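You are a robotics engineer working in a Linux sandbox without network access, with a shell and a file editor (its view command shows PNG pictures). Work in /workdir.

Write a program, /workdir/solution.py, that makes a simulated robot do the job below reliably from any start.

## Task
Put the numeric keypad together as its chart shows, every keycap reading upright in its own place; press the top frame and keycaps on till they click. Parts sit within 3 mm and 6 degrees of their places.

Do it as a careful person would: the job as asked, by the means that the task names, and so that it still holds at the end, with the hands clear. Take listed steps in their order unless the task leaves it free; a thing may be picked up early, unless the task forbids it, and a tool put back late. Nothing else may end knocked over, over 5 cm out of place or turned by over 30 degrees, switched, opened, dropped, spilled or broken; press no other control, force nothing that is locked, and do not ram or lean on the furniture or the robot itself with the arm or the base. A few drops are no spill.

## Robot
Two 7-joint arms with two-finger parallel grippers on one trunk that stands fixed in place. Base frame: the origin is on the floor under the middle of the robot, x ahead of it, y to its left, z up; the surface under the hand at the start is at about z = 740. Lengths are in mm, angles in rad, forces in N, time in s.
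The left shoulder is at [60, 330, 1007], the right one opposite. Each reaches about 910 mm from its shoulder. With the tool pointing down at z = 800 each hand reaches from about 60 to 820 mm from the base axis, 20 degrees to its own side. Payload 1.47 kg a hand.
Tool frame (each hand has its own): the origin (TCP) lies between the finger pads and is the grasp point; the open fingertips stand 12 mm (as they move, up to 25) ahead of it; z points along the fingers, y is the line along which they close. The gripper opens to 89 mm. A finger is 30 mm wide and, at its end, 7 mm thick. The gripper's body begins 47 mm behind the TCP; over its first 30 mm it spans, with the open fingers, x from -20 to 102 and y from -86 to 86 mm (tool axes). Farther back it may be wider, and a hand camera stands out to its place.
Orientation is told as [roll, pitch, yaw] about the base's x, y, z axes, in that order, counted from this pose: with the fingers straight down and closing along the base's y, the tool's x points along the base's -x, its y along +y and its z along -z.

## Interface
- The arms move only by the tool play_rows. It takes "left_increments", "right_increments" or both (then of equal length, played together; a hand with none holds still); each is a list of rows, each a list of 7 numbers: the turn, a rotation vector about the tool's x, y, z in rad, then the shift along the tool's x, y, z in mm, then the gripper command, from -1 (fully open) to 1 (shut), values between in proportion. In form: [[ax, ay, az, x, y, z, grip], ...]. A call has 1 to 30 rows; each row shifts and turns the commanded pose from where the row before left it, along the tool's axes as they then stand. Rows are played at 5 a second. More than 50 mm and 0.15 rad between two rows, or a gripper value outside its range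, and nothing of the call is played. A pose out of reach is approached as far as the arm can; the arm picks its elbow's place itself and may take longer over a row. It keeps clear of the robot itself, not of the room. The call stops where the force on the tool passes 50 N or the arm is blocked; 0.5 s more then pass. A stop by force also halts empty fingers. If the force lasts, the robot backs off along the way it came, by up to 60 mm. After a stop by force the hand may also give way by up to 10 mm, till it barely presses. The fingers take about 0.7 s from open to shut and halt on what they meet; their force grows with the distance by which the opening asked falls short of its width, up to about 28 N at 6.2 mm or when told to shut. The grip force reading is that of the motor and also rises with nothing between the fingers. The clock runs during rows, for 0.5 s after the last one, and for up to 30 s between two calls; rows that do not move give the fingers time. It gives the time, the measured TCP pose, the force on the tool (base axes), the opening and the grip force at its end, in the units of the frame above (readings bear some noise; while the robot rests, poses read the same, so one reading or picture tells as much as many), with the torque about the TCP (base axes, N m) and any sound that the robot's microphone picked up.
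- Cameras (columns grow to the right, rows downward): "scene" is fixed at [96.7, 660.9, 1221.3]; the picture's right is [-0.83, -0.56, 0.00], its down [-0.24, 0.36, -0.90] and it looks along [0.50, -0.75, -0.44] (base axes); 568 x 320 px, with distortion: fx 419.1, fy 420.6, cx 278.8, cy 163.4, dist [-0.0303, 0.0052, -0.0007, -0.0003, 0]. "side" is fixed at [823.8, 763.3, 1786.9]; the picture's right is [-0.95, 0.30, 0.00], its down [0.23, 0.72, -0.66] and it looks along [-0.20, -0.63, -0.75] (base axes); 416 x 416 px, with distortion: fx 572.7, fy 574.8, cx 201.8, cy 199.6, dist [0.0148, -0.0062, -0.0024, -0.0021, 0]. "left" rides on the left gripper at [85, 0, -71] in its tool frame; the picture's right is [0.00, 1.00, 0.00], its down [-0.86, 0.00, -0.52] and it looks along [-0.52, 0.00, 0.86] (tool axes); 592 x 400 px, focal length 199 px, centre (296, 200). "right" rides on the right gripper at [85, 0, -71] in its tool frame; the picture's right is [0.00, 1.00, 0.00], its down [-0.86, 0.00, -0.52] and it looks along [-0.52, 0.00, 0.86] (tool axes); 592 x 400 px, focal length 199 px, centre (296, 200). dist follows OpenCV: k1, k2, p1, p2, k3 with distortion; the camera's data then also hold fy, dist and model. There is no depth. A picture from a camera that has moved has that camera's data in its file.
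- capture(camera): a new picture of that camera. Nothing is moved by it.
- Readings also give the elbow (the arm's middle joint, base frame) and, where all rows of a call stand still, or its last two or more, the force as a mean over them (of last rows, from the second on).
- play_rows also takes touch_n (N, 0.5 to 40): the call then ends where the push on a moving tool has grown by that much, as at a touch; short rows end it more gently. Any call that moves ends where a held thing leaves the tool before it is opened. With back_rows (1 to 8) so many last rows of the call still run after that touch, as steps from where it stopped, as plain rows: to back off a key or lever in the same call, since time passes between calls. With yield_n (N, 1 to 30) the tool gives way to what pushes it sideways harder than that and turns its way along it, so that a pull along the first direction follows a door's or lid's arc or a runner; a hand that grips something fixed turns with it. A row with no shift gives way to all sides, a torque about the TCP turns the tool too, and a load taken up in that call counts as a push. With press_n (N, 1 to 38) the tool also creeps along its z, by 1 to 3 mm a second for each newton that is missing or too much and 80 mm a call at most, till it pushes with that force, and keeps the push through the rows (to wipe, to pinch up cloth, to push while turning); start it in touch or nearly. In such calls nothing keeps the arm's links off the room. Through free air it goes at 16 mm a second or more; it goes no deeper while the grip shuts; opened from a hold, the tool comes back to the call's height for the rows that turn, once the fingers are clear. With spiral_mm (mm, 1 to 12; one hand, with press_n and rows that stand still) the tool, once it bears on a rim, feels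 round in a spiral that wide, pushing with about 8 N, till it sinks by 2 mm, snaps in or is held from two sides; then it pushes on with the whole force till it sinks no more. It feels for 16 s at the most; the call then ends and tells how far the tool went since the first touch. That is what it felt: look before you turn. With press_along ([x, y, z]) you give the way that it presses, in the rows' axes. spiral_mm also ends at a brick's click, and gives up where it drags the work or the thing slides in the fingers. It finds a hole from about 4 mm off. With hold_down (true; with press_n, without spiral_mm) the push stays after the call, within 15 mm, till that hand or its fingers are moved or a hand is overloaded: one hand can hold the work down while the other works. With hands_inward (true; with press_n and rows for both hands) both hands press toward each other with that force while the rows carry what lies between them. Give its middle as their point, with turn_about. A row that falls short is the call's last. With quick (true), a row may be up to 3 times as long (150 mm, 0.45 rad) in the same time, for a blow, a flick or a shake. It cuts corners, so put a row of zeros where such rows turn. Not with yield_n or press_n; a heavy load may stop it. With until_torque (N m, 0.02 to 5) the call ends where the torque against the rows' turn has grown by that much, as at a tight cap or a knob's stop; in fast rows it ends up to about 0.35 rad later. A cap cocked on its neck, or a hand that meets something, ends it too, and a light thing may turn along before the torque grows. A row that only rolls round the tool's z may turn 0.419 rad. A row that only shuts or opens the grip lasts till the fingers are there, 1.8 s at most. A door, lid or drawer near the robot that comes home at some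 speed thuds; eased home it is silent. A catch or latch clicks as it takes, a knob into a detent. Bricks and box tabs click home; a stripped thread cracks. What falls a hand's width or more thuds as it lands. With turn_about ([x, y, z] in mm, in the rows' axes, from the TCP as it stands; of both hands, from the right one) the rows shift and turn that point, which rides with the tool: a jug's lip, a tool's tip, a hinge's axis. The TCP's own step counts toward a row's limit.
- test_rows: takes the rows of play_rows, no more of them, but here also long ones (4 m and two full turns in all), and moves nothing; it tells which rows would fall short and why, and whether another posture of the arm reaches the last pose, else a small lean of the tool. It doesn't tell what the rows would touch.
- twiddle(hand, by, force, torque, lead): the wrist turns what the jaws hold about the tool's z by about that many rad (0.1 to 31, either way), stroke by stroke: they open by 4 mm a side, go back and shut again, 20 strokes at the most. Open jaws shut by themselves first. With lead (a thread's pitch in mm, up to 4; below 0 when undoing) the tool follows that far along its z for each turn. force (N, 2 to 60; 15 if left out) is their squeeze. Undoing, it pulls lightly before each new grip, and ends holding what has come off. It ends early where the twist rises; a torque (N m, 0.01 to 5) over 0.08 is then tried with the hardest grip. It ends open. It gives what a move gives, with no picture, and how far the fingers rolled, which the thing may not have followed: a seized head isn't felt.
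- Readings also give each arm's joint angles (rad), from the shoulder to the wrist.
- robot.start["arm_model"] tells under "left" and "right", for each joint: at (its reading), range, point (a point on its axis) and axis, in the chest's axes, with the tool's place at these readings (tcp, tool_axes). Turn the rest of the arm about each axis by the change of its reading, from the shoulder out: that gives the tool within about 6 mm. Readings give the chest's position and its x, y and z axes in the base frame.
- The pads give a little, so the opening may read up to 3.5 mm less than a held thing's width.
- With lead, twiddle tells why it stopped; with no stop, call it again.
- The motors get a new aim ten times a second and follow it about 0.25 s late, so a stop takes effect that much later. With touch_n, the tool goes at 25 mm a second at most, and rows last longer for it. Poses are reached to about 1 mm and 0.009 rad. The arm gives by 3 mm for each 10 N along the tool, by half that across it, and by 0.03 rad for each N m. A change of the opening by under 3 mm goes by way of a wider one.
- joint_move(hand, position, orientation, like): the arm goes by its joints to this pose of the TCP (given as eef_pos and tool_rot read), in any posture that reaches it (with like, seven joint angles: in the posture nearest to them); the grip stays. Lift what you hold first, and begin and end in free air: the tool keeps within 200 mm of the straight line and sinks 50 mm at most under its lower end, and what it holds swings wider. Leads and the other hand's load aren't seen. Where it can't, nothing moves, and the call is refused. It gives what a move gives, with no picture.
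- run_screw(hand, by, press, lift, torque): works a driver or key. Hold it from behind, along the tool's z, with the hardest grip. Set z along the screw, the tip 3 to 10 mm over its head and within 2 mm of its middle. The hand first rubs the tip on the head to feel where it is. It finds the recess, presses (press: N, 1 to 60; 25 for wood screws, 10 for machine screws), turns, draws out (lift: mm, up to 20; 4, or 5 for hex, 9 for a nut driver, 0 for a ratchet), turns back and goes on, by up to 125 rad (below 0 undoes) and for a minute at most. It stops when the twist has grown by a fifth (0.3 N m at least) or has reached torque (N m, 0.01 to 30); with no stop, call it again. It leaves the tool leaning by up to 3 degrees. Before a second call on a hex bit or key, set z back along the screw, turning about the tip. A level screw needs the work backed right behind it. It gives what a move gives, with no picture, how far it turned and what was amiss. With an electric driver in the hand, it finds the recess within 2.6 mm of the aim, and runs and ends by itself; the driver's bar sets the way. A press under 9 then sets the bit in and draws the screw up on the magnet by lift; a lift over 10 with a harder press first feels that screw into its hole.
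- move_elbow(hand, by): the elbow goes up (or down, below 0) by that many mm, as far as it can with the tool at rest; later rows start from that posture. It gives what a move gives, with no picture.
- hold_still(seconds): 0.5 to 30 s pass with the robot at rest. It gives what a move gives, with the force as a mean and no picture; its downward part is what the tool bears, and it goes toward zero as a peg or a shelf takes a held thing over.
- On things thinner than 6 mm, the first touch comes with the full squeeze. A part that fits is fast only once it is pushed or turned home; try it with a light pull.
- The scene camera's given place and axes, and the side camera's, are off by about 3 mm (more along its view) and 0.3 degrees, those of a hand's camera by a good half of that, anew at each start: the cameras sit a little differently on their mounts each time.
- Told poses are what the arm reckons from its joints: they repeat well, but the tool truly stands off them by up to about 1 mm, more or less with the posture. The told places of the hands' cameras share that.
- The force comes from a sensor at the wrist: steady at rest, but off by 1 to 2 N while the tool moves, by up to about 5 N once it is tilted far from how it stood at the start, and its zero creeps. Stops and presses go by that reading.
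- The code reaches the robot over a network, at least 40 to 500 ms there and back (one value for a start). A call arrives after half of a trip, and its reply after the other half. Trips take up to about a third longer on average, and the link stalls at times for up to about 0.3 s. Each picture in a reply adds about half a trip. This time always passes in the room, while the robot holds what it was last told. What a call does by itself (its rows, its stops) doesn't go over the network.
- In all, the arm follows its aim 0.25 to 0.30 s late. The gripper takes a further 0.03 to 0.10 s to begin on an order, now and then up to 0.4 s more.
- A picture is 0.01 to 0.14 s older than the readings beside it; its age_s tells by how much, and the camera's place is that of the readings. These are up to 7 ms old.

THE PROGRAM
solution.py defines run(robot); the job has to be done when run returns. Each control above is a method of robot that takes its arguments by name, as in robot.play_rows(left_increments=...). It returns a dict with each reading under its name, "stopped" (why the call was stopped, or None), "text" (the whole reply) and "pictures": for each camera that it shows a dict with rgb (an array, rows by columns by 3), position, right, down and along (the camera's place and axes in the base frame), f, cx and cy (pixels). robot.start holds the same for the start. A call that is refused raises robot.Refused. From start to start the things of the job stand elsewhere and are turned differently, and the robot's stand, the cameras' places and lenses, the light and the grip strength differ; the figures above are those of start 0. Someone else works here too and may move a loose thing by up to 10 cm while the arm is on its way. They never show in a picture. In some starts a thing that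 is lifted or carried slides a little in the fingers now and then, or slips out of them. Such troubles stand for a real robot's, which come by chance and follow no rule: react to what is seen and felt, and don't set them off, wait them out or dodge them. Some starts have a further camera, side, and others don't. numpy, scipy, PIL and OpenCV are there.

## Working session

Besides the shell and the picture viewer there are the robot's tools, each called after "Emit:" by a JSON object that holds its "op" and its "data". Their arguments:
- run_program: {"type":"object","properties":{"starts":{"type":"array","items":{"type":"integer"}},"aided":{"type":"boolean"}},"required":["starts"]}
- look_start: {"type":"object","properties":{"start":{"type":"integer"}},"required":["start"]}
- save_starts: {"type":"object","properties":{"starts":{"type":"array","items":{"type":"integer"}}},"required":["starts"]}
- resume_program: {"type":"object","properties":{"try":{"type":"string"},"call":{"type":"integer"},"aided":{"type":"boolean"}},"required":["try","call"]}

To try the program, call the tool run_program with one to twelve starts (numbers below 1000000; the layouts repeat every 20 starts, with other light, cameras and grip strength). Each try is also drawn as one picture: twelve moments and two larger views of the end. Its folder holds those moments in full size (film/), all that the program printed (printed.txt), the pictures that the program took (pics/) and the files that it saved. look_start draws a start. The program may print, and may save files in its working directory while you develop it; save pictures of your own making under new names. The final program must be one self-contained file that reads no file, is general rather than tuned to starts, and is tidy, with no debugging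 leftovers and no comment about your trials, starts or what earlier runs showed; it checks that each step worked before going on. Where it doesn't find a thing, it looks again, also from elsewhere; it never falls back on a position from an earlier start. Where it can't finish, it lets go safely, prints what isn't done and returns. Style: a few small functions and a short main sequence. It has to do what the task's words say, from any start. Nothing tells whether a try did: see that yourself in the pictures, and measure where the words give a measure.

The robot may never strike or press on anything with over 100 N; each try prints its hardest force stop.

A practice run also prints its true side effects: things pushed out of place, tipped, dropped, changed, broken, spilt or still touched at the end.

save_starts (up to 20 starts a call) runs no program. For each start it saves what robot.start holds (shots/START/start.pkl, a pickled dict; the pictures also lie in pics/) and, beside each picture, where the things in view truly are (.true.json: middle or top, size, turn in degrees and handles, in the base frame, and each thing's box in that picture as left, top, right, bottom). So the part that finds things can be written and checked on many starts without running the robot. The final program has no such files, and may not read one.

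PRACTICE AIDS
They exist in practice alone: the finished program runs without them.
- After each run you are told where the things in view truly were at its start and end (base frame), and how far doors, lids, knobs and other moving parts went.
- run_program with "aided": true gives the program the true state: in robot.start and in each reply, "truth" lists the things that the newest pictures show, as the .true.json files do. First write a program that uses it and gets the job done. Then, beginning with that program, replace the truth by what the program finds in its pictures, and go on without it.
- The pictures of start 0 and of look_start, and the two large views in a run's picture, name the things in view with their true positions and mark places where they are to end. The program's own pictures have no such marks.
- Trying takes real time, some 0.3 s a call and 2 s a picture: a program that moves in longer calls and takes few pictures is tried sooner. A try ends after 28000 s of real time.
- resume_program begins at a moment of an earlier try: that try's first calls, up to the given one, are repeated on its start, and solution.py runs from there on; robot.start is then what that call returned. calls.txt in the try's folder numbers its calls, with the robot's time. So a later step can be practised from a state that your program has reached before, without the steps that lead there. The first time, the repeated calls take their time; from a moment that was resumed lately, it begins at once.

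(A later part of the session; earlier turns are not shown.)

Emit:
{"op": "run_program", "data": {"starts": [1,2,5,7], "aided": true}}

```text
start 1: the program ran to its end; ended at 1712 s after 1223 calls; force stops 0; side effects: none; picture: runs/017_start1/film.png
truly, at the start (base frame, mm): keypad case middle [532.0, -147.0, 749.0], turned -177.0 degrees; switch board middle [589.0, -306.0, 746.0], turned -88.0 degrees; top frame middle [542.0, -503.0, 750.0], turned -123.0 degrees; seven keycap middle [647.0, -112.0, 746.0], turned -143.0 degrees; eight keycap middle [526.0, 105.0, 746.0], turned 36.0 degrees; nine keycap middle [678.0, -28.0, 746.0], turned -11.0 degrees; four keycap middle [610.0, 101.0, 746.0], turned -27.0 degrees; five keycap middle [657.0, 87.0, 746.0], turned -146.0 degrees; six keycap middle [425.0, 129.0, 746.0], turned -15.0 degrees; one keycap middle [379.0, -127.0, 746.0], turned 38.0 degrees; two keycap middle [685.0, 38.0, 746.0], turned 107.0 degrees; three keycap middle [446.0, -275.0, 746.0], turned -5.0 degrees; zero keycap middle [646.0, 172.0, 746.0], turned 6.0 degrees; plus keycap middle [497.0, 194.0, 746.0], turned 22.0 degrees; equals keycap middle [704.0, 136.0, 746.0], turned 74.0 degrees; enter keycap middle [584.0, -19.0, 746.0], turned -32.0 degrees
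truly, at the end (base frame, mm): keypad case middle [530.0, -147.0, 749.0], turned -177.0 degrees; switch board middle [529.0, -143.0, 758.0], turned -177.0 degrees; top frame middle [530.0, -147.0, 765.0], turned -177.0 degrees; seven keycap middle [558.0, -189.0, 767.0], turned -177.0 degrees; eight keycap middle [532.0, -191.0, 767.0], turned -177.0 degrees; nine keycap middle [506.0, -192.0, 767.0], turned -177.0 degrees; four keycap middle [557.0, -163.0, 767.0], turned -177.0 degrees; five keycap middle [531.0, -165.0, 767.0], turned -177.0 degrees; six keycap middle [505.0, -166.0, 767.0], turned -176.0 degrees; one keycap middle [555.0, -137.0, 767.0], turned -177.0 degrees; two keycap middle [529.0, -139.0, 767.0], turned -177.0 degrees; three keycap middle [503.0, -140.0, 767.0], turned -177.0 degrees; zero keycap middle [554.0, -111.0, 767.0], turned -177.0 degrees; plus keycap middle [528.0, -113.0, 767.0], turned -177.0 degrees; equals keycap middle [502.0, -114.0, 767.0], turned -176.0 degrees; enter keycap middle [526.0, -87.0, 767.0], turned -176.0 degrees
the keypad is together

start 2: the program ran to its end; ended at 992 s after 671 calls; force stops 0; side effects: none; picture: runs/017_start2/film.png
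truly, at the start (base frame, mm): keypad case middle [572.0, -160.0, 749.0], turned -90.0 degrees; switch board middle [476.0, -284.0, 746.0], turned -101.0 degrees; top frame middle [650.0, -355.0, 750.0], turned -14.0 degrees; seven keycap middle [401.0, -122.0, 746.0], turned -36.0 degrees; eight keycap middle [690.0, -99.0, 746.0], turned -79.0 degrees; nine keycap middle [731.0, 49.0, 746.0], turned -2.0 degrees; four keycap middle [642.0, -72.0, 746.0], turned 160.0 degrees; five keycap middle [671.0, 60.0, 746.0], turned -22.0 degrees; six keycap middle [432.0, -82.0, 746.0], turned -124.0 degrees; one keycap middle [604.0, 225.0, 746.0], turned 93.0 degrees; two keycap middle [572.0, 97.0, 746.0], turned -35.0 degrees; three keycap middle [629.0, 178.0, 746.0], turned 143.0 degrees; zero keycap middle [432.0, 71.0, 746.0], turned -100.0 degrees; plus keycap middle [524.0, -45.0, 746.0], turned -159.0 degrees; equals keycap middle [618.0, 50.0, 746.0], turned -23.0 degrees; enter keycap middle [581.0, 0.0, 746.0], turned -150.0 degrees
truly, at the end (base frame, mm): keypad case middle [572.0, -160.0, 749.0], turned -90.0 degrees; switch board middle [568.0, -160.0, 758.0], turned -90.0 degrees; top frame middle [572.0, -160.0, 765.0], turned -90.0 degrees; seven keycap middle [616.0, -134.0, 767.0], turned -90.0 degrees; eight keycap middle [616.0, -160.0, 767.0], turned -90.0 degrees; nine keycap middle [731.0, 49.0, 746.0], turned -2.0 degrees; four keycap middle [478.0, -363.0, 746.0], turned -4.0 degrees; five keycap middle [671.0, 60.0, 746.0], turned -22.0 degrees; six keycap middle [590.0, -186.0, 767.0], turned -90.0 degrees; one keycap middle [604.0, 225.0, 746.0], turned 93.0 degrees; two keycap middle [572.0, 97.0, 746.0], turned -35.0 degrees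; three keycap middle [629.0, 178.0, 746.0], turned 143.0 degrees; zero keycap middle [432.0, 71.0, 746.0], turned -100.0 degrees; plus keycap middle [524.0, -45.0, 746.0], turned -159.0 degrees; equals keycap middle [618.0, 50.0, 746.0], turned -23.0 degrees; enter keycap middle [581.0, 0.0, 746.0], turned -150.0 degrees
not done: 9, 4, 5, 1, 2, 3, 0, +, =, ENTER

start 5: the program ran to its end; ended at 2122 s after 1312 calls; force stops 0; side effects: none; picture: runs/017_start5/film.png
truly, at the start (base frame, mm): keypad case middle [407.0, -160.0, 749.0], turned 16.0 degrees; switch board middle [648.0, -240.0, 746.0], turned -161.0 degrees; top frame middle [538.0, -548.0, 750.0], turned -20.0 degrees; seven keycap middle [302.0, -23.0, 746.0], turned -60.0 degrees; eight keycap middle [537.0, -193.0, 746.0], turned -16.0 degrees; nine keycap middle [562.0, -22.0, 746.0], turned -145.0 degrees; four keycap middle [526.0, -421.0, 746.0], turned -54.0 degrees; five keycap middle [510.0, -46.0, 746.0], turned 1.0 degrees; six keycap middle [522.0, 77.0, 746.0], turned 175.0 degrees; one keycap middle [730.0, -42.0, 746.0], turned -32.0 degrees; two keycap middle [684.0, -37.0, 746.0], turned 1.0 degrees; three keycap middle [404.0, 111.0, 746.0], turned 179.0 degrees; zero keycap middle [598.0, 41.0, 746.0], turned 43.0 degrees; plus keycap middle [555.0, -127.0, 746.0], turned -18.0 degrees; equals keycap middle [528.0, -312.0, 746.0], turned 40.0 degrees; enter keycap middle [650.0, 139.0, 746.0], turned -175.0 degrees
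truly, at the end (base frame, mm): keypad case middle [339.0, -162.0, 749.0], turned -1.0 degrees; switch board middle [339.0, -166.0, 758.0], turned -1.0 degrees; top frame middle [339.0, -162.0, 765.0], turned -1.0 degrees; seven keycap middle [314.0, -118.0, 768.0], turned -1.0 degrees; eight keycap middle [340.0, -118.0, 767.0], turned -1.0 degrees; nine keycap middle [366.0, -119.0, 767.0], turned -1.0 degrees; four keycap middle [314.0, -144.0, 767.0], turned -1.0 degrees; five keycap middle [340.0, -144.0, 767.0], turned -1.0 degrees; six keycap middle [651.0, -69.0, 746.0], turned -156.0 degrees; one keycap middle [313.0, -170.0, 767.0], turned -1.0 degrees; two keycap middle [365.0, -171.0, 767.0], turned -1.0 degrees; three keycap middle [625.0, -422.0, 749.0], turned -135.0 degrees; zero keycap middle [313.0, -196.0, 767.0], turned -1.0 degrees; plus keycap middle [339.0, -196.0, 767.0], turned -1.0 degrees; equals keycap middle [365.0, -197.0, 767.0], turned -1.0 degrees; enter keycap middle [528.0, 80.0, 746.0], turned 179.0 degrees
not done: 6, 2, ENTER

start 7: the program ran to its end; ended at 994 s after 766 calls; force stops 0; side effects: none; picture: runs/017_start7/film.png
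truly, at the start (base frame, mm): keypad case middle [553.0, -128.0, 749.0], turned 178.0 degrees; switch board middle [477.0, -314.0, 746.0], turned -116.0 degrees; top frame middle [424.0, -510.0, 750.0], turned -36.0 degrees; seven keycap middle [676.0, -110.0, 746.0], turned -57.0 degrees; eight keycap middle [452.0, -102.0, 746.0], turned -71.0 degrees; nine keycap middle [540.0, 249.0, 746.0], turned 171.0 degrees; four keycap middle [660.0, 16.0, 746.0], turned 42.0 degrees; five keycap middle [599.0, 13.0, 746.0], turned 43.0 degrees; six keycap middle [577.0, 94.0, 746.0], turned -50.0 degrees; one keycap middle [620.0, 67.0, 746.0], turned -167.0 degrees; two keycap middle [466.0, -23.0, 746.0], turned 109.0 degrees; three keycap middle [442.0, 142.0, 746.0], turned -96.0 degrees; zero keycap middle [674.0, 67.0, 746.0], turned 122.0 degrees; plus keycap middle [695.0, 198.0, 746.0], turned 121.0 degrees; equals keycap middle [660.0, -298.0, 746.0], turned 16.0 degrees; enter keycap middle [444.0, 198.0, 746.0], turned 7.0 degrees
truly, at the end (base frame, mm): keypad case middle [560.0, -145.0, 749.0], turned -176.0 degrees; switch board middle [560.0, -141.0, 758.0], turned -176.0 degrees; top frame middle [560.0, -145.0, 765.0], turned -176.0 degrees; seven keycap middle [600.0, -412.0, 746.0], turned -7.0 degrees; eight keycap middle [563.0, -189.0, 767.0], turned -176.0 degrees; nine keycap middle [540.0, 249.0, 746.0], turned 171.0 degrees; four keycap middle [660.0, 16.0, 746.0], turned 42.0 degrees; five keycap middle [599.0, 13.0, 746.0], turned 43.0 degrees; six keycap middle [577.0, 94.0, 746.0], turned -50.0 degrees; one keycap middle [620.0, 67.0, 746.0], turned -167.0 degrees; two keycap middle [333.0, -79.0, 746.0], turned 177.0 degrees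; three keycap middle [442.0, 142.0, 746.0], turned -96.0 degrees; zero keycap middle [674.0, 67.0, 746.0], turned 122.0 degrees; plus keycap middle [695.0, 198.0, 746.0], turned 121.0 degrees; equals keycap middle [532.0, -113.0, 767.0], turned -176.0 degrees; enter keycap middle [444.0, 198.0, 746.0], turned 7.0 degrees
not done: 7, 9, 4, 5, 6, 1, 2, 3, 0, +, ENTER
```

```bash
cd /workdir/dev; wc -l main.py; sed -n 1,480p main.py
```

```text
998 main.py
"""Assemble the numeric keypad: the switch board, then the top frame, then the keycaps.

The hand cameras map the table and measure each part, and the right hand fits it. A part that
this hand cannot take straight to its place is first set down on a free spot by the nearer hand.
A pose is [x, y, z, yaw, pitch, roll]. A part's pose is that of the middle of its foot, with its
y axis pointing from the FRONT end to the ridge end.
"""
from collections import namedtuple
from contextlib import suppress
from copy import deepcopy
from functools import cache
from itertools import product

import cv2
import numpy as np
from scipy import ndimage
from scipy.optimize import least_squares
from scipy.spatial.transform import Rotation

TABLE = 740.0
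CARRY = 40.0        # height of a carried part's foot over the table
PATIENCE = 7        # so many rounds without progress end the job
CHART_SLOPE = 0.55  # the chart leans back by so many mm for each mm of height
DOWN = np.diag([-1.0, 1.0, -1.0])
UP = np.array([0.0, 0.0, 1.0, 0.0, 0.0, 0.0])
ORIGIN = np.zeros(6)
SHOULDER = {"left": np.array([60.0, 330.0, 1007.0]), "right": np.array([60.0, -330.0, 1007.0])}

# ---------------------------------------------------------------- the parts

CHART = ["789", "456", "123", "0+=", ["ENTER"]]
SLOTS = {sign: (26.0 * column - 13.0 * (len(row) - 1), 44.0 - 26.0 * line)
         for line, row in enumerate(CHART) for column, sign in enumerate(row)}

# The print on each keycap, as strokes: thickness, then x, y, x, y, ... in mm.
BAR = [1.1, -3.0, -4.85, 3.0, -4.85]
STROKES = {
    "0": [BAR, [1.3, 0, 5.1, 1.5, 4.5, 2.1, 2.7, 2.1, 0.1, 1.5, -1.7, 0, -2.3, -1.5, -1.7, -2.1, 0.1,
                -2.1, 2.7, -1.5, 4.5, 0, 5.1]],
    "1": [BAR, [1.3, -2.0, 3.9, 0.3, 5.2, 0.4, -2.2], [1.2, -2.0, -2.2, 2.5, -2.2]],
    "2": [BAR, [1.3, -2.1, 3.8, -1.4, 4.9, 0, 5.2, 1.5, 4.8, 2.1, 3.5, 1.5, 2, -1.5, -0.7, -2.2, -2.2, 2.3, -2.2]],
    "3": [BAR, [1.3, -2.1, 3.9, -1.3, 4.9, 0, 5.2, 1.5, 4.8, 2, 3.5, 1.4, 2.2, -0.4, 1.65, 1.5, 1.2,
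                2.2, -0.3, 1.6, -1.8, 0, -2.2, -1.5, -1.9, -2.2, -0.9]],
    "4": [BAR, [1.3, 1.5, -2.2, 1.5, 5.2, 1.0, 5.2, -2.5, -0.4, 2.7, -0.4]],
    "5": [BAR, [1.3, 1.9, 5.1, -1.8, 5.1, -2.1, 1.9, 0, 2.2, 1.5, 1.8, 2.2, 0.1, 1.5, -1.8, 0, -2.2,
                -1.5, -1.9, -2.3, -1]],
    "6": [BAR, [1.3, 2, 4.2, 1.2, 5, 0, 5.2, -1.5, 4.3, -2.1, 2, -2, -0.4, -1.3, -1.8, 0, -2.2,
                1.5, -1.8, 2.2, 0, 1.5, 1.7, 0, 2.1, -2, 1]],
    "7": [BAR, [1.3, -2.2, 5.2, 2.3, 5.2, 0.4, 2, -0.5, -0.3, -0.7, -2.2]],
    "8": [BAR, [1.3, 0, 1.65, 1.5, 2.2, 2, 3.5, 1.4, 4.8, 0, 5.2, -1.4, 4.8, -2, 3.5, -1.5, 2.2, 1.6, 1.1,
                2.2, -0.4, 1.5, -1.9, 0, -2.3, -1.5, -1.9, -2.2, -0.4, -1.6, 1.1, 0, 1.65]],
    "9": [BAR, [1.3, -2, -1.3, -1.2, -2.1, 0, -2.3, 1.5, -1.4, 2.1, 0.9, 2, 3.3, 1.3, 4.7, 0, 5.1,
                -1.5, 4.7, -2.2, 2.9, -1.5, 1.2, 0, 0.8, 2, 1.9]],
    "+": [[1.2, -3.1, -5.2, 3.1, -5.2], [1.9, -3.1, 1.8, 3.1, 1.8], [1.9, 0, -1.3, 0, 4.9]],
    "=": [[1.2, -3.1, -4.9, 3.1, -4.9], [2.0, -3.4, 0.4, 3.4, 0.4], [2.0, -3.4, 4.9, 3.4, 4.9]],
    "ENTER": [[1.5, -13.2, -4.9, 13.2, -4.9], [1.6, -10.2, -1.8, -10.2, 5, -5, -1.8, -5, 5],
              [1.6, -12.8, 5, -17.9, 5, -17.9, 1.7, -13.2, 1.7, -17.9, 1.7, -17.9, -1.7, -12.6, -1.7],
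              [1.6, 9.9, 4.9, 4.9, 4.9, 4.9, 1.6, 9.6, 1.6, 4.9, 1.6, 4.9, -1.8, 10.2, -1.8],
              [1.6, -2.5, 4.9, 2.8, 4.9, 0.2, 4.9, 0.2, -1.8],
              [1.6, 12.6, -1.9, 12.6, 4.8, 17, 4.7, 18.2, 3, 17, 1.3, 13, 1.2, 16, 1.2, 18.3, -2]],
}

# quarters: quarter turns of the hand from the part's yaw; width: what then lies between the jaws
# shift, deeper: how far beside and under the holding point the fingers take it; lean: the hand's pitch
Grip = namedtuple("Grip", "quarters width shift deeper lean", defaults=[0, 0, 0])

# faces: level rectangles (x, y, z, width, length, lighter than their surroundings), outermost first
# mix: the weights of red, green and blue that show their edges
# tints: how much warmer and greener than the table the outermost face and the other ones are
# grips: the grips that leave room to fit it; hold: where the fingertips go
# seat: the part's place in the case; clicks: whether it has to be pressed home
Part = namedtuple("Part", "name size faces mix tints grips hold seat clicks",
                  defaults=[None] * 5 + [(0, 0, 0), False])
RIM = Part("case rim", (104, 164, 18), ((0, 0, 18, 104, 164, True), (0, 0, 18, 98.2, 158.4, False)), (1, 0, -0.8))
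CASE = RIM._replace(name="case", tints=((0.4, 0), (0.25, 0)),
                    faces=RIM.faces + tuple((0, y, 12.2, 76, 3.9, True) for y in (31, 5, -21, -47)))
BOARD = Part("switch board", (92, 144, 13),
             ((0, 0, 2, 91.9, 143.9, False), *((x, y + 4, 13, 5.6, 5.6, True) for x, y in SLOTS.values())),
             (1, 0, -0.2), ((0.05, 0.3), (0.25, 0)), (Grip(1, 66), Grip(3, 66)), (0, 9, 3.3), (0, -4, 12))
FILLED_CASE = RIM._replace(name="case with the board", tints=((0.4, 0), (0.1, 0.3)),
                           faces=RIM.faces + tuple((x, y, 25, 5.6, 5.6, True) for x, y in SLOTS.values()))
WINDOWS = {sign: (x, y, 8.3, 55.5 if sign == "ENTER" else 19, 19, False) for sign, (x, y) in SLOTS.items()}
RIDGE = (0, 71, 20, 55.6, 13.6, False)
FRAME = Part("top frame", (104, 164, 20), ((0, 0, 8.3, 104, 164, True), *WINDOWS.values()), (1, 0, -0.2),
             ((0.48, 0), (0.15, 0)), (Grip(0, 14), Grip(2, 14)), (0, 71, 10.5), (0, 0, 15), True)
KEYCAPS = {sign: Part(sign, (length, 18, 12), hold=(0, 0, 6.2), seat=(x, y - 0.3, 21), clicks=True,
                      grips=(Grip(1, length - 1), Grip(3, length - 1))
                      + (() if sign in CHART[0] else (Grip(0, 17), Grip(2, 17))))  # the ridge is in a finger's way
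           for sign, (x, y) in SLOTS.items() for length in [54 if sign == "ENTER" else 18]}


class Setback(Exception):
    """A step did not work; the caller looks again and repeats it."""


# ---------------------------------------------------------------- geometry

def wrap(angle):
    return (angle + np.pi) % (2 * np.pi) - np.pi


def level(x, y, z=TABLE, yaw=0.0):
    return np.array([x, y, z, yaw, 0.0, 0.0])


def rotation(pose):
    return Rotation.from_euler("ZYX", pose[3:])


def placed(pose, points):
    """Points given in a pose's own axes, in the base frame."""
    return np.asarray(points, float) @ rotation(pose).as_matrix().T + pose[:3]


def carried(pose, start, end):
    """Where `pose` ends up if it rides along with a thing that goes from `start` to `end`."""
    turn = rotation(end) * rotation(start).inv()
    return np.r_[end[:3] + turn.apply(pose[:3] - start[:3]), (turn * rotation(pose)).as_euler("ZYX")]


def lattice(xs, ys, z):
    return np.stack(np.meshgrid(xs, ys, [z], indexing="ij"), -1)[:, :, 0]


def corners(size):
    return np.array(list(product((-0.5, 0.5), (-0.5, 0.5), (0, 1)))) * size


def finger_length(opening):
    """How far the fingertips stand ahead of the TCP."""
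    return np.interp(opening, [18, 30, 45, 66, 76, 89], [24.9, 24.6, 23.5, 19.7, 16.9, 12.1])


def grasp_pose(part, pose, grip):
    """The tool pose that brings the lowest bit of the fingertips to the part's holding point."""
    tips = level(*part.hold, grip.quarters * np.pi / 2)
    tips = np.r_[placed(tips, [grip.shift, 0, -grip.deeper]), tips[3], grip.lean, 0]
    tool = np.r_[placed(tips, [-14 * np.sign(grip.lean), 0, finger_length(grip.width)]), tips[3:]]
    return carried(tool, ORIGIN, pose)


def rough_grips(part, leans=(0.3, 0.45, 0.6, 0.75, 0.9)):
    """All grips that will do for moving a part about; a keycap turns square in the jaws by itself."""
    if part.faces:
        return [grip._replace(lean=lean) for grip, lean in product(part.grips, (0, *leans))]
    stances = [(0, 0, 0), (-10, 0, 0), (10, 0, 0)] + [(9 - 8 * lean, 3.5, lean) for lean in leans]
    return [Grip(quarters, abs(np.sin(angle)) * part.size[0] + abs(np.cos(angle)) * part.size[1], *stance)
            for quarters, stance in product(np.arange(0, 4, 0.25), stances) for angle in [quarters * np.pi / 2]]


def crowding(tool, opening, obstacles):
    """How many of the points the open fingers would come down on, or have between them."""
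    tips = level(*placed(tool, [0, 0, -finger_length(opening)]), tool[3])
    own = (obstacles - tips[:3]) @ rotation(tips).as_matrix()
    return (abs(own[:, :2]) < [16, opening / 2 + 8]).all(1).sum()


def oblong(points):
    """The pose, width and length of the box round some points; its x axis points to their broader side."""
    middle, size, angle = cv2.minAreaRect(np.float32(points[:, :2]))
    pose = level(*middle, TABLE, np.radians(angle + 90 * (size[0] > size[1])))
    x, y, _ = ((points - points.mean(0)) @ rotation(pose).as_matrix()).T
    pose[3] += np.pi * (x @ y ** 2 < 0)
    return pose, *sorted(size)


# ---------------------------------------------------------------- seeing

def camera_axes(picture):
    return np.array([picture[axis] for axis in ("right", "down", "along")])


class View:
    """A picture from a hand camera, with what hides the table in it masked out."""

    def __init__(self, picture, mount, tool, opening):
        self.picture, self.tool, self.rgb = picture, tool, np.float32(picture["rgb"])
        self.remount(mount)
        self.clear = np.ones(self.rgb.shape[:2], np.float32)
        self.clear[335:] = 0
        for side, (low, high, thick) in product((-1, 1), [(-finger_length(opening), 32, 12), (18, 50, 70)]):
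            across = side * (opening / 2 + np.array([0, thick]))
            self.hide(placed(tool, list(product((-17, 17), across, (low, high)))))
        logs = np.log(cv2.GaussianBlur(self.rgb, (0, 0), 1.0) + 8)
        tints = logs @ np.float32([[1, -0.5], [0, 1], [-1, -0.5]])
        seen = tints[self.clear > 0]
        bluest = seen[seen[:, 0] < np.percentile(seen[:, 0], 10) + 0.05]
        self.tints = tints - np.median(bluest, axis=0)

    def remount(self, mount):
        """Correct the told camera place by a shift and a turn in the camera's own axes."""
        told = camera_axes(self.picture)
        self.axes = Rotation.from_rotvec(mount[3:]).as_matrix() @ told
        self.origin = self.picture["position"] + mount[:3] @ told

    def project(self, points):
        ahead = (points - self.origin) @ self.axes.T
        middle = np.array([self.picture["cx"], self.picture["cy"]]) - 0.5
        return ahead[..., :2] / np.maximum(ahead[..., 2:], 5) * self.picture["f"] + middle

    def hide(self, points):
        hull = cv2.convexHull(np.int32(self.project(points)))
        cv2.fillConvexPoly(self.clear, hull, 0)
        cv2.polylines(self.clear, [hull], True, 0, 5)

    def sample(self, image, points):
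        return cv2.remap(image, np.float32(self.project(points)), None, cv2.INTER_LINEAR)

    def grey(self, mix, blur):
        return cv2.GaussianBlur(self.rgb @ np.float32(mix), (0, 0), blur)

    def things_near(self, spot, height):
        """A 1 mm grid round a spot, and where on it something other than the table shows."""
        grid = lattice(np.arange(-50, 51), np.arange(-50, 51), height) + spot[:3]
        return grid, (self.sample(self.tints, grid).max(2) > 0.14) & (self.sample(self.clear, grid) > 0.99)


@cache
def edge_points(faces):
    """Points along the edges of the faces, and their normals, which point to the darker side."""
    rows = []
    for (x, y, z, *size, light), axis, side in product(faces, (0, 1), (-1, 1)):
        half = size[1 - axis] / 2 - np.clip(size[1 - axis] / 6, 1.8, 6)
        out, along = np.eye(3)[axis] * side, np.eye(3)[1 - axis]
        rows += [[np.array([x, y, z]) + out * size[axis] / 2 + along * step, out if light else -out]
                 for step in np.linspace(-half, half, int(half / 2) + 2)]
    return np.moveaxis(rows, 1, 0)


def fit_edges(view, part, guess, slack, reaches=(5, 3, 2, 2)):
    """Move a pose till the part's edges lie on the picture's; also give the share that then do."""
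    points, normals = edge_points(part.faces)
    grey, pose = view.grey(part.mix, 0.7), guess
    for reach in reaches:
        at = view.project(placed(pose, points))
        along = view.project(placed(pose, points + 0.1 * np.cross(normals, UP[:3]))) - at
        across = along[:, ::-1] * [1, -1] / (np.linalg.norm(along, axis=1, keepdims=True) + 1e-9)
        steps = np.arange(-reach - 0.6, reach + 0.61, 0.2)
        lines = np.float32(at[:, None] + across[:, None] * steps[:, None])
        shades = cv2.remap(grey, lines, None, cv2.INTER_CUBIC)
        drops = shades[:, :-6] - shades[:, 6:]
        seen = cv2.remap(view.clear, lines, None, cv2.INTER_NEAREST).all(1)
        found, edge = seen & (drops.max(1) > 2.5), at + across * steps[drops.argmax(1) + 3, None]

        def misses(trial):
            return ((view.project(placed(trial, points)) - edge) * across).sum(1)

        def errors(trial):
            miss = misses(trial)[found] * 5 / reach
            return np.r_[np.sign(miss) * np.sqrt(np.log1p(miss ** 2)), (trial - guess) / slack]
        pose = least_squares(errors, pose, x_scale=slack, max_nfev=10).x
    hits = found & (abs(misses(pose)) < 1)
    return pose, min(hits[way].sum() / max(seen[way].sum(), 8) for way in (normals[:, 0] != 0, normals[:, 1] != 0))


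def locate_part(view, part, guesses):
    """Search round some rough poses of the case, board or frame, and fit the best ones."""
    points, normals = edge_points(part.faces)
    grey, starts = view.grey(part.mix, 1.2), []
    shifts = lattice(np.arange(-14, 15, 2), np.arange(-14, 15, 2), 0).reshape(-1, 1, 3)
    for guess in guesses:
        trials = []
        for turn in np.arange(-0.12, 0.13, 0.03):
            pose = guess + [0, 0, 0, turn, 0, 0]
            light, dark = (placed(pose, points + side * normals) + shifts for side in (-1.2, 1.2))
            seen = view.sample(view.clear, light) * view.sample(view.clear, dark)
            votes = (np.tanh((view.sample(grey, light) - view.sample(grey, dark)) / 10) * seen).sum(1)
            trials.append((pose + np.r_[shifts[votes.argmax(), 0], 0, 0, 0], votes.max()))
        starts.append(best(trials))
    starts.sort(key=lambda start: -start[-1])
    return best([fit_edges(view, part, pose, (5, 5, 5, 0.1, 0.1, 0.1), (7, 5, 3, 2, 2)) for pose, _ in starts[:5]])


def either_way(pose):
    return [pose, pose + [0, 0, 0, np.pi, 0, 0]]


def propped(pose):
    """The ways in which a board or frame may lie at a place if it has fallen on something."""
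    slopes = [(0, 0)] + [(tilt * np.cos(way), tilt * np.sin(way))
                         for tilt, way in product((0.13, 0.27), np.arange(8) * np.pi / 4)]
    return [np.r_[pose[:2], TABLE + height, turned[3], slope]
            for turned, height, slope in product(either_way(pose), (10, 21), slopes)]


def best(scored):
    return max(scored, key=lambda entry: entry[-1])


@cache
def printed(sign):
    """Points on a keycap's top, half a mm apart, and how light its print makes them."""
    half = 22 if sign == "ENTER" else 6
    points = lattice(np.arange(-half, half + 0.1, 0.5), np.arange(-6.5, 6.6, 0.5), 12)
    canvas = np.zeros((200, 600), np.float32)
    for thickness, *path in STROKES[sign]:
        line = np.rint(np.reshape(path, (-1, 2)) * 10 + [300, 100]).astype(np.int32)
        cv2.polylines(canvas, [line], False, -1 if sign.isdigit() else 1, round(thickness * 9))
    canvas = cv2.GaussianBlur(canvas, (0, 0), 4)
    return points, cv2.remap(canvas, np.float32(points[..., :2] * 10 + [300, 100]), None, cv2.INTER_LINEAR)


def fit_print(view, sign, guess):
    """Shift and turn a keycap's pose till its print matches the picture; also give the correlation."""
    points, shades = printed(sign)
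    grey = np.float64(view.grey((0.2, 0.6, 0.2), 0.6))
    slopes = np.linalg.qr(points.reshape(-1, 3))[0]

    def pattern(values):
        values = values.ravel() - slopes @ (values.ravel() @ slopes)
        return values / (np.linalg.norm(values) + 1e-6)

    def moved(by):
        return guess + [by[0], by[1], 0, by[2] / 10, 0, 0]

    def errors(by):
        pixels = view.project(placed(moved(by), points.reshape(-1, 3)))
        return pattern(ndimage.map_coordinates(grey, pixels.T[::-1], order=1)) - pattern(shades)
    result = least_squares(errors, np.zeros(3), max_nfev=15)
    return moved(result.x), 1 - result.cost


def read_keycap(view, spot):
    """The sign, pose and correlation of the print that shows best within 2 cm of a spot."""
    area = lattice(np.arange(-42, 42.1, 0.5), np.arange(-26.5, 26.6, 0.5), 12)
    grey, trials = view.grey((0.2, 0.6, 0.2), 0.6), []
    grain = np.float32(np.indices(area.shape[:2]).sum(0) % 2)  # an even patch would match any print
    for yaw in np.radians(np.arange(0, 360, 6)):
        pose = level(*spot[:3], yaw)
        patch = view.sample(grey, placed(pose, area)) + 2 * grain
        for sign in STROKES:
            match = cv2.matchTemplate(patch if sign == "ENTER" else patch[32:-32], printed(sign)[1], cv2.TM_CCOEFF_NORMED)
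            _, score, _, (column, row) = cv2.minMaxLoc(match)
            trials.append((sign, level(*placed(pose, [row / 2 - 20, column / 2 - 20, 0]), yaw), score))
    trials.sort(key=lambda trial: -trial[-1])
    return best([(sign, *fit_print(view, sign, pose)) for sign, pose, _ in trials[:12]])


def patches(grid, mask, least):
    """The points of each connected patch in a mask that is at least so many cells across."""
    labels, count = ndimage.label(ndimage.grey_opening(mask, least, mode="constant"))
    return [grid[labels == label] for label in range(1, count + 1)]


def changes(before, after):
    """The patches in which the keypad differs between two sights, each a view and the case's pose."""
    grid = lattice(np.arange(-52, 53), np.arange(-82, 83), 31)
    shades, clear = [], []
    for view, case in (before, after):
        shades.append(np.log(view.sample(cv2.GaussianBlur(view.rgb, (0, 0), 1.0), placed(case, grid)) + 20))
        clear.append(view.sample(view.clear, placed(case, grid)) > 0.99)
    change = shades[1] - shades[0]
    changed = (abs(change - np.median(change, (0, 1))).max(2) > 0.17) & clear[0] & clear[1]
    return patches(placed(after[1], grid), ndimage.grey_closing(ndimage.grey_opening(changed, 2), 5), 8)


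def solve_mount(views, poses, height):
    """How the camera sits on the hand, from a part as seen from several sides, and the misfit in mm."""
    box = corners(CASE.size)
    sights = [(placed(pose, box) - view.origin) @ view.axes.T for view, pose in zip(views, poses)]

    def errors(unknown):
        case = placed(level(*unknown[6:8], TABLE + height, unknown[8]), box)
        for view in views:
            view.remount(unknown[:6])
        gaps = [sight @ view.axes + view.origin - case for view, sight in zip(views, sights)]
        return np.r_[unknown[:6] / [5, 5, 8, 0.006, 0.006, 0.006], np.ravel(gaps)]
    result = least_squares(errors, np.r_[np.zeros(6), poses[0][[0, 1, 3]]], x_scale="jac")
    return result.x[:6], level(*result.x[6:8], TABLE, result.x[8]), result.fun[6:].std()


class TableMap:
    """The table from above in cells of 2 mm: what lies on it, and where the chart and walls stand."""
    CELLS = lattice(np.arange(200, 940, 2.0), np.arange(-860, 440, 2.0), TABLE)

    def __init__(self, views):
        self.views, layers = views, []
        for view in views:
            rays = self.CELLS - view.origin
            seen = (view.sample(view.clear, self.CELLS) > 0.99) & (np.linalg.norm(rays, axis=2) < -2 * rays[..., 2])
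            layers.append(np.where(seen[..., None], view.sample(view.tints, self.CELLS), 9))
        tints = np.min(layers, axis=0)
        self.busy, self.seen = tints.max(2) > 0.1, tints[..., 0] < 9
        self.tints = np.float32(np.where(self.seen[..., None], tints, 0))
        self.tall = ndimage.grey_opening(np.pad(self.busy, 100, "edge"), 100)[100:-100, 100:-100]
        self.gap = 2 * (ndimage.distance_transform_edt(~self.tall) - ndimage.distance_transform_edt(self.tall))

    def distances(self, point):
        return np.linalg.norm(self.CELLS[..., :2] - point[:2], axis=2)

    def clearance(self, points):
        """How far the nearest of these points is from the chart and the walls."""
        cells = (points - self.CELLS[0, 0]) / 2
        cells[:, 0] -= CHART_SLOPE * cells[:, 2]
        return ndimage.map_coordinates(self.gap, cells.T[:2], order=1, mode="nearest").min()

    def colour_match(self, part, yaw):
        """For each cell, how well the colours round it agree with the part at this yaw."""
        own = placed(level(0, 0, 0, -yaw), lattice(np.arange(-104, 105, 2), np.arange(-104, 105, 2), 0))[..., :2]
        template = np.zeros(own.shape, np.float32)
        for index, (x, y, _, width, length, _) in enumerate(part.faces):
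            template[(abs(own - [x, y]) < [width / 2, length / 2]).all(2)] = part.tints[index > 0]
        inside = np.float32((abs(own) < np.array(part.size[:2]) / 2 + 10).all(2))
        power = cv2.filter2D((self.tints ** 2).sum(2) + np.float32(self.tall) / 20, -1, inside) + 10
        match = sum(cv2.filter2D(self.tints[..., i], -1, template[..., i]) for i in (0, 1))
        return match / np.sqrt(power * (template ** 2).sum())

    def rough_pose(self, part, height=0):
        """Of the three places whose colours suit the part best, the pose where its edges show best."""
        yaws, fits = np.radians(np.arange(0, 360, 8)), []
        match = np.array([self.colour_match(part, yaw) for yaw in yaws])
        for _ in range(3):
            turn, *cell = np.unravel_index(match.argmax(), match.shape)
            spot = self.CELLS[tuple(cell)]
            match[:, self.distances(spot) < 100] = 0
            nearest = sorted(self.views, key=lambda view: np.linalg.norm(view.origin - spot))[:2]
            fits += [locate_part(view, part, either_way(level(*spot, yaws[turn]) + height * UP)) for view in nearest]
        pose, _ = best(fits)
        return level(*pose[:2], TABLE + height, pose[3])

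    def small_things(self):
        """The middles of all patches of about a keycap's size."""
        things = self.busy & self.seen
        small = patches(self.CELLS, things & ~ndimage.grey_opening(things, 17), 5)
        return [patch.mean(0) for patch in small if len(patch) < 500 and self.clearance(patch.mean(0)[None]) > 6]

    def claim_spot(self, radius, near, sides):
        """A roomy spot within easy reach of the given arms; it then counts as taken."""
        merit = np.minimum(2 * ndimage.distance_transform_edt(~self.busy), radius + 90) - self.distances(near) / 20
        for side in sides:
            merit[abs(self.distances(SHOULDER[side]) - 510) > 140] = -np.inf
        merit[(self.CELLS[..., 0] < 300 + radius) | (self.gap < 140)] = -np.inf
        spot = self.CELLS.reshape(-1, 3)[merit.argmax()]
        self.busy |= self.distances(spot) < radius
        return spot


# ---------------------------------------------------------------- moving

class Arm:
    """One arm. `aim` is its commanded pose, with the yaw counted on along the wrist's range.

    `part` is what it has taken, `held` that part's pose in the hand and `load` its corners there.
    """

    def __init__(self, robot, side):
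        self.robot, self.side, self.reply = robot, side, robot.start
        self.mount, self.camera_offsets = np.zeros(6), []
        self.grip, self.sounds = -1.0, ""
        self.part, self.held, self.load = None, None, []
        self.outward = 1 if side == "left" else -1
        self.aim = level(*self.read("eef_pos"))
        self.aim[3] = self.bearing(self.aim) + np.pi + self.outward * self.read("joint angles")[6]
        self.aim = self.pose()

    def read(self, name):
        return np.array(self.reply[f"{self.side}_{name}"])

    def pose(self):
        roll, pitch, yaw = self.read("tool_rot")
        return np.r_[self.read("eef_pos"), self.aim[3] + wrap(yaw - self.aim[3]), pitch, roll]

    def bearing(self, pose):
        x, y, _ = pose[:3] - SHOULDER[self.side]
        return np.arctan2(y, x)

    def wound(self, pose):
        """The same pose, with its yaw in the one turn that the wrist has."""
        return np.r_[pose[:3], self.bearing(pose) + (pose[3] - self.bearing(pose)) % (2 * np.pi), pose[4:]]

    def outline(self, opening):
        """The outermost points of the fingers, knuckles, camera, body and load, in the axes of a tool pose."""
        half = opening / 2
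        return [*product((-15, 15), (-half - 7, half + 7), [-20]), *product((-20, 20), (-half - 42, half + 42), [45]),
                *product([-103], (-22, 22), [50]), *product((-30, 30), (-50, 50), [75]), (64, 0, 90), *self.load]

    def strain(self, pose, table, opening=30):
        """0 for an easy pose, more near the limits of the arm or the room, infinite beyond them."""
        x, y, z = rotation(pose).inv().apply(SHOULDER[self.side] - pose[:3])
        stretch = np.hypot(np.hypot(x, y) - 76, z - 247)
```

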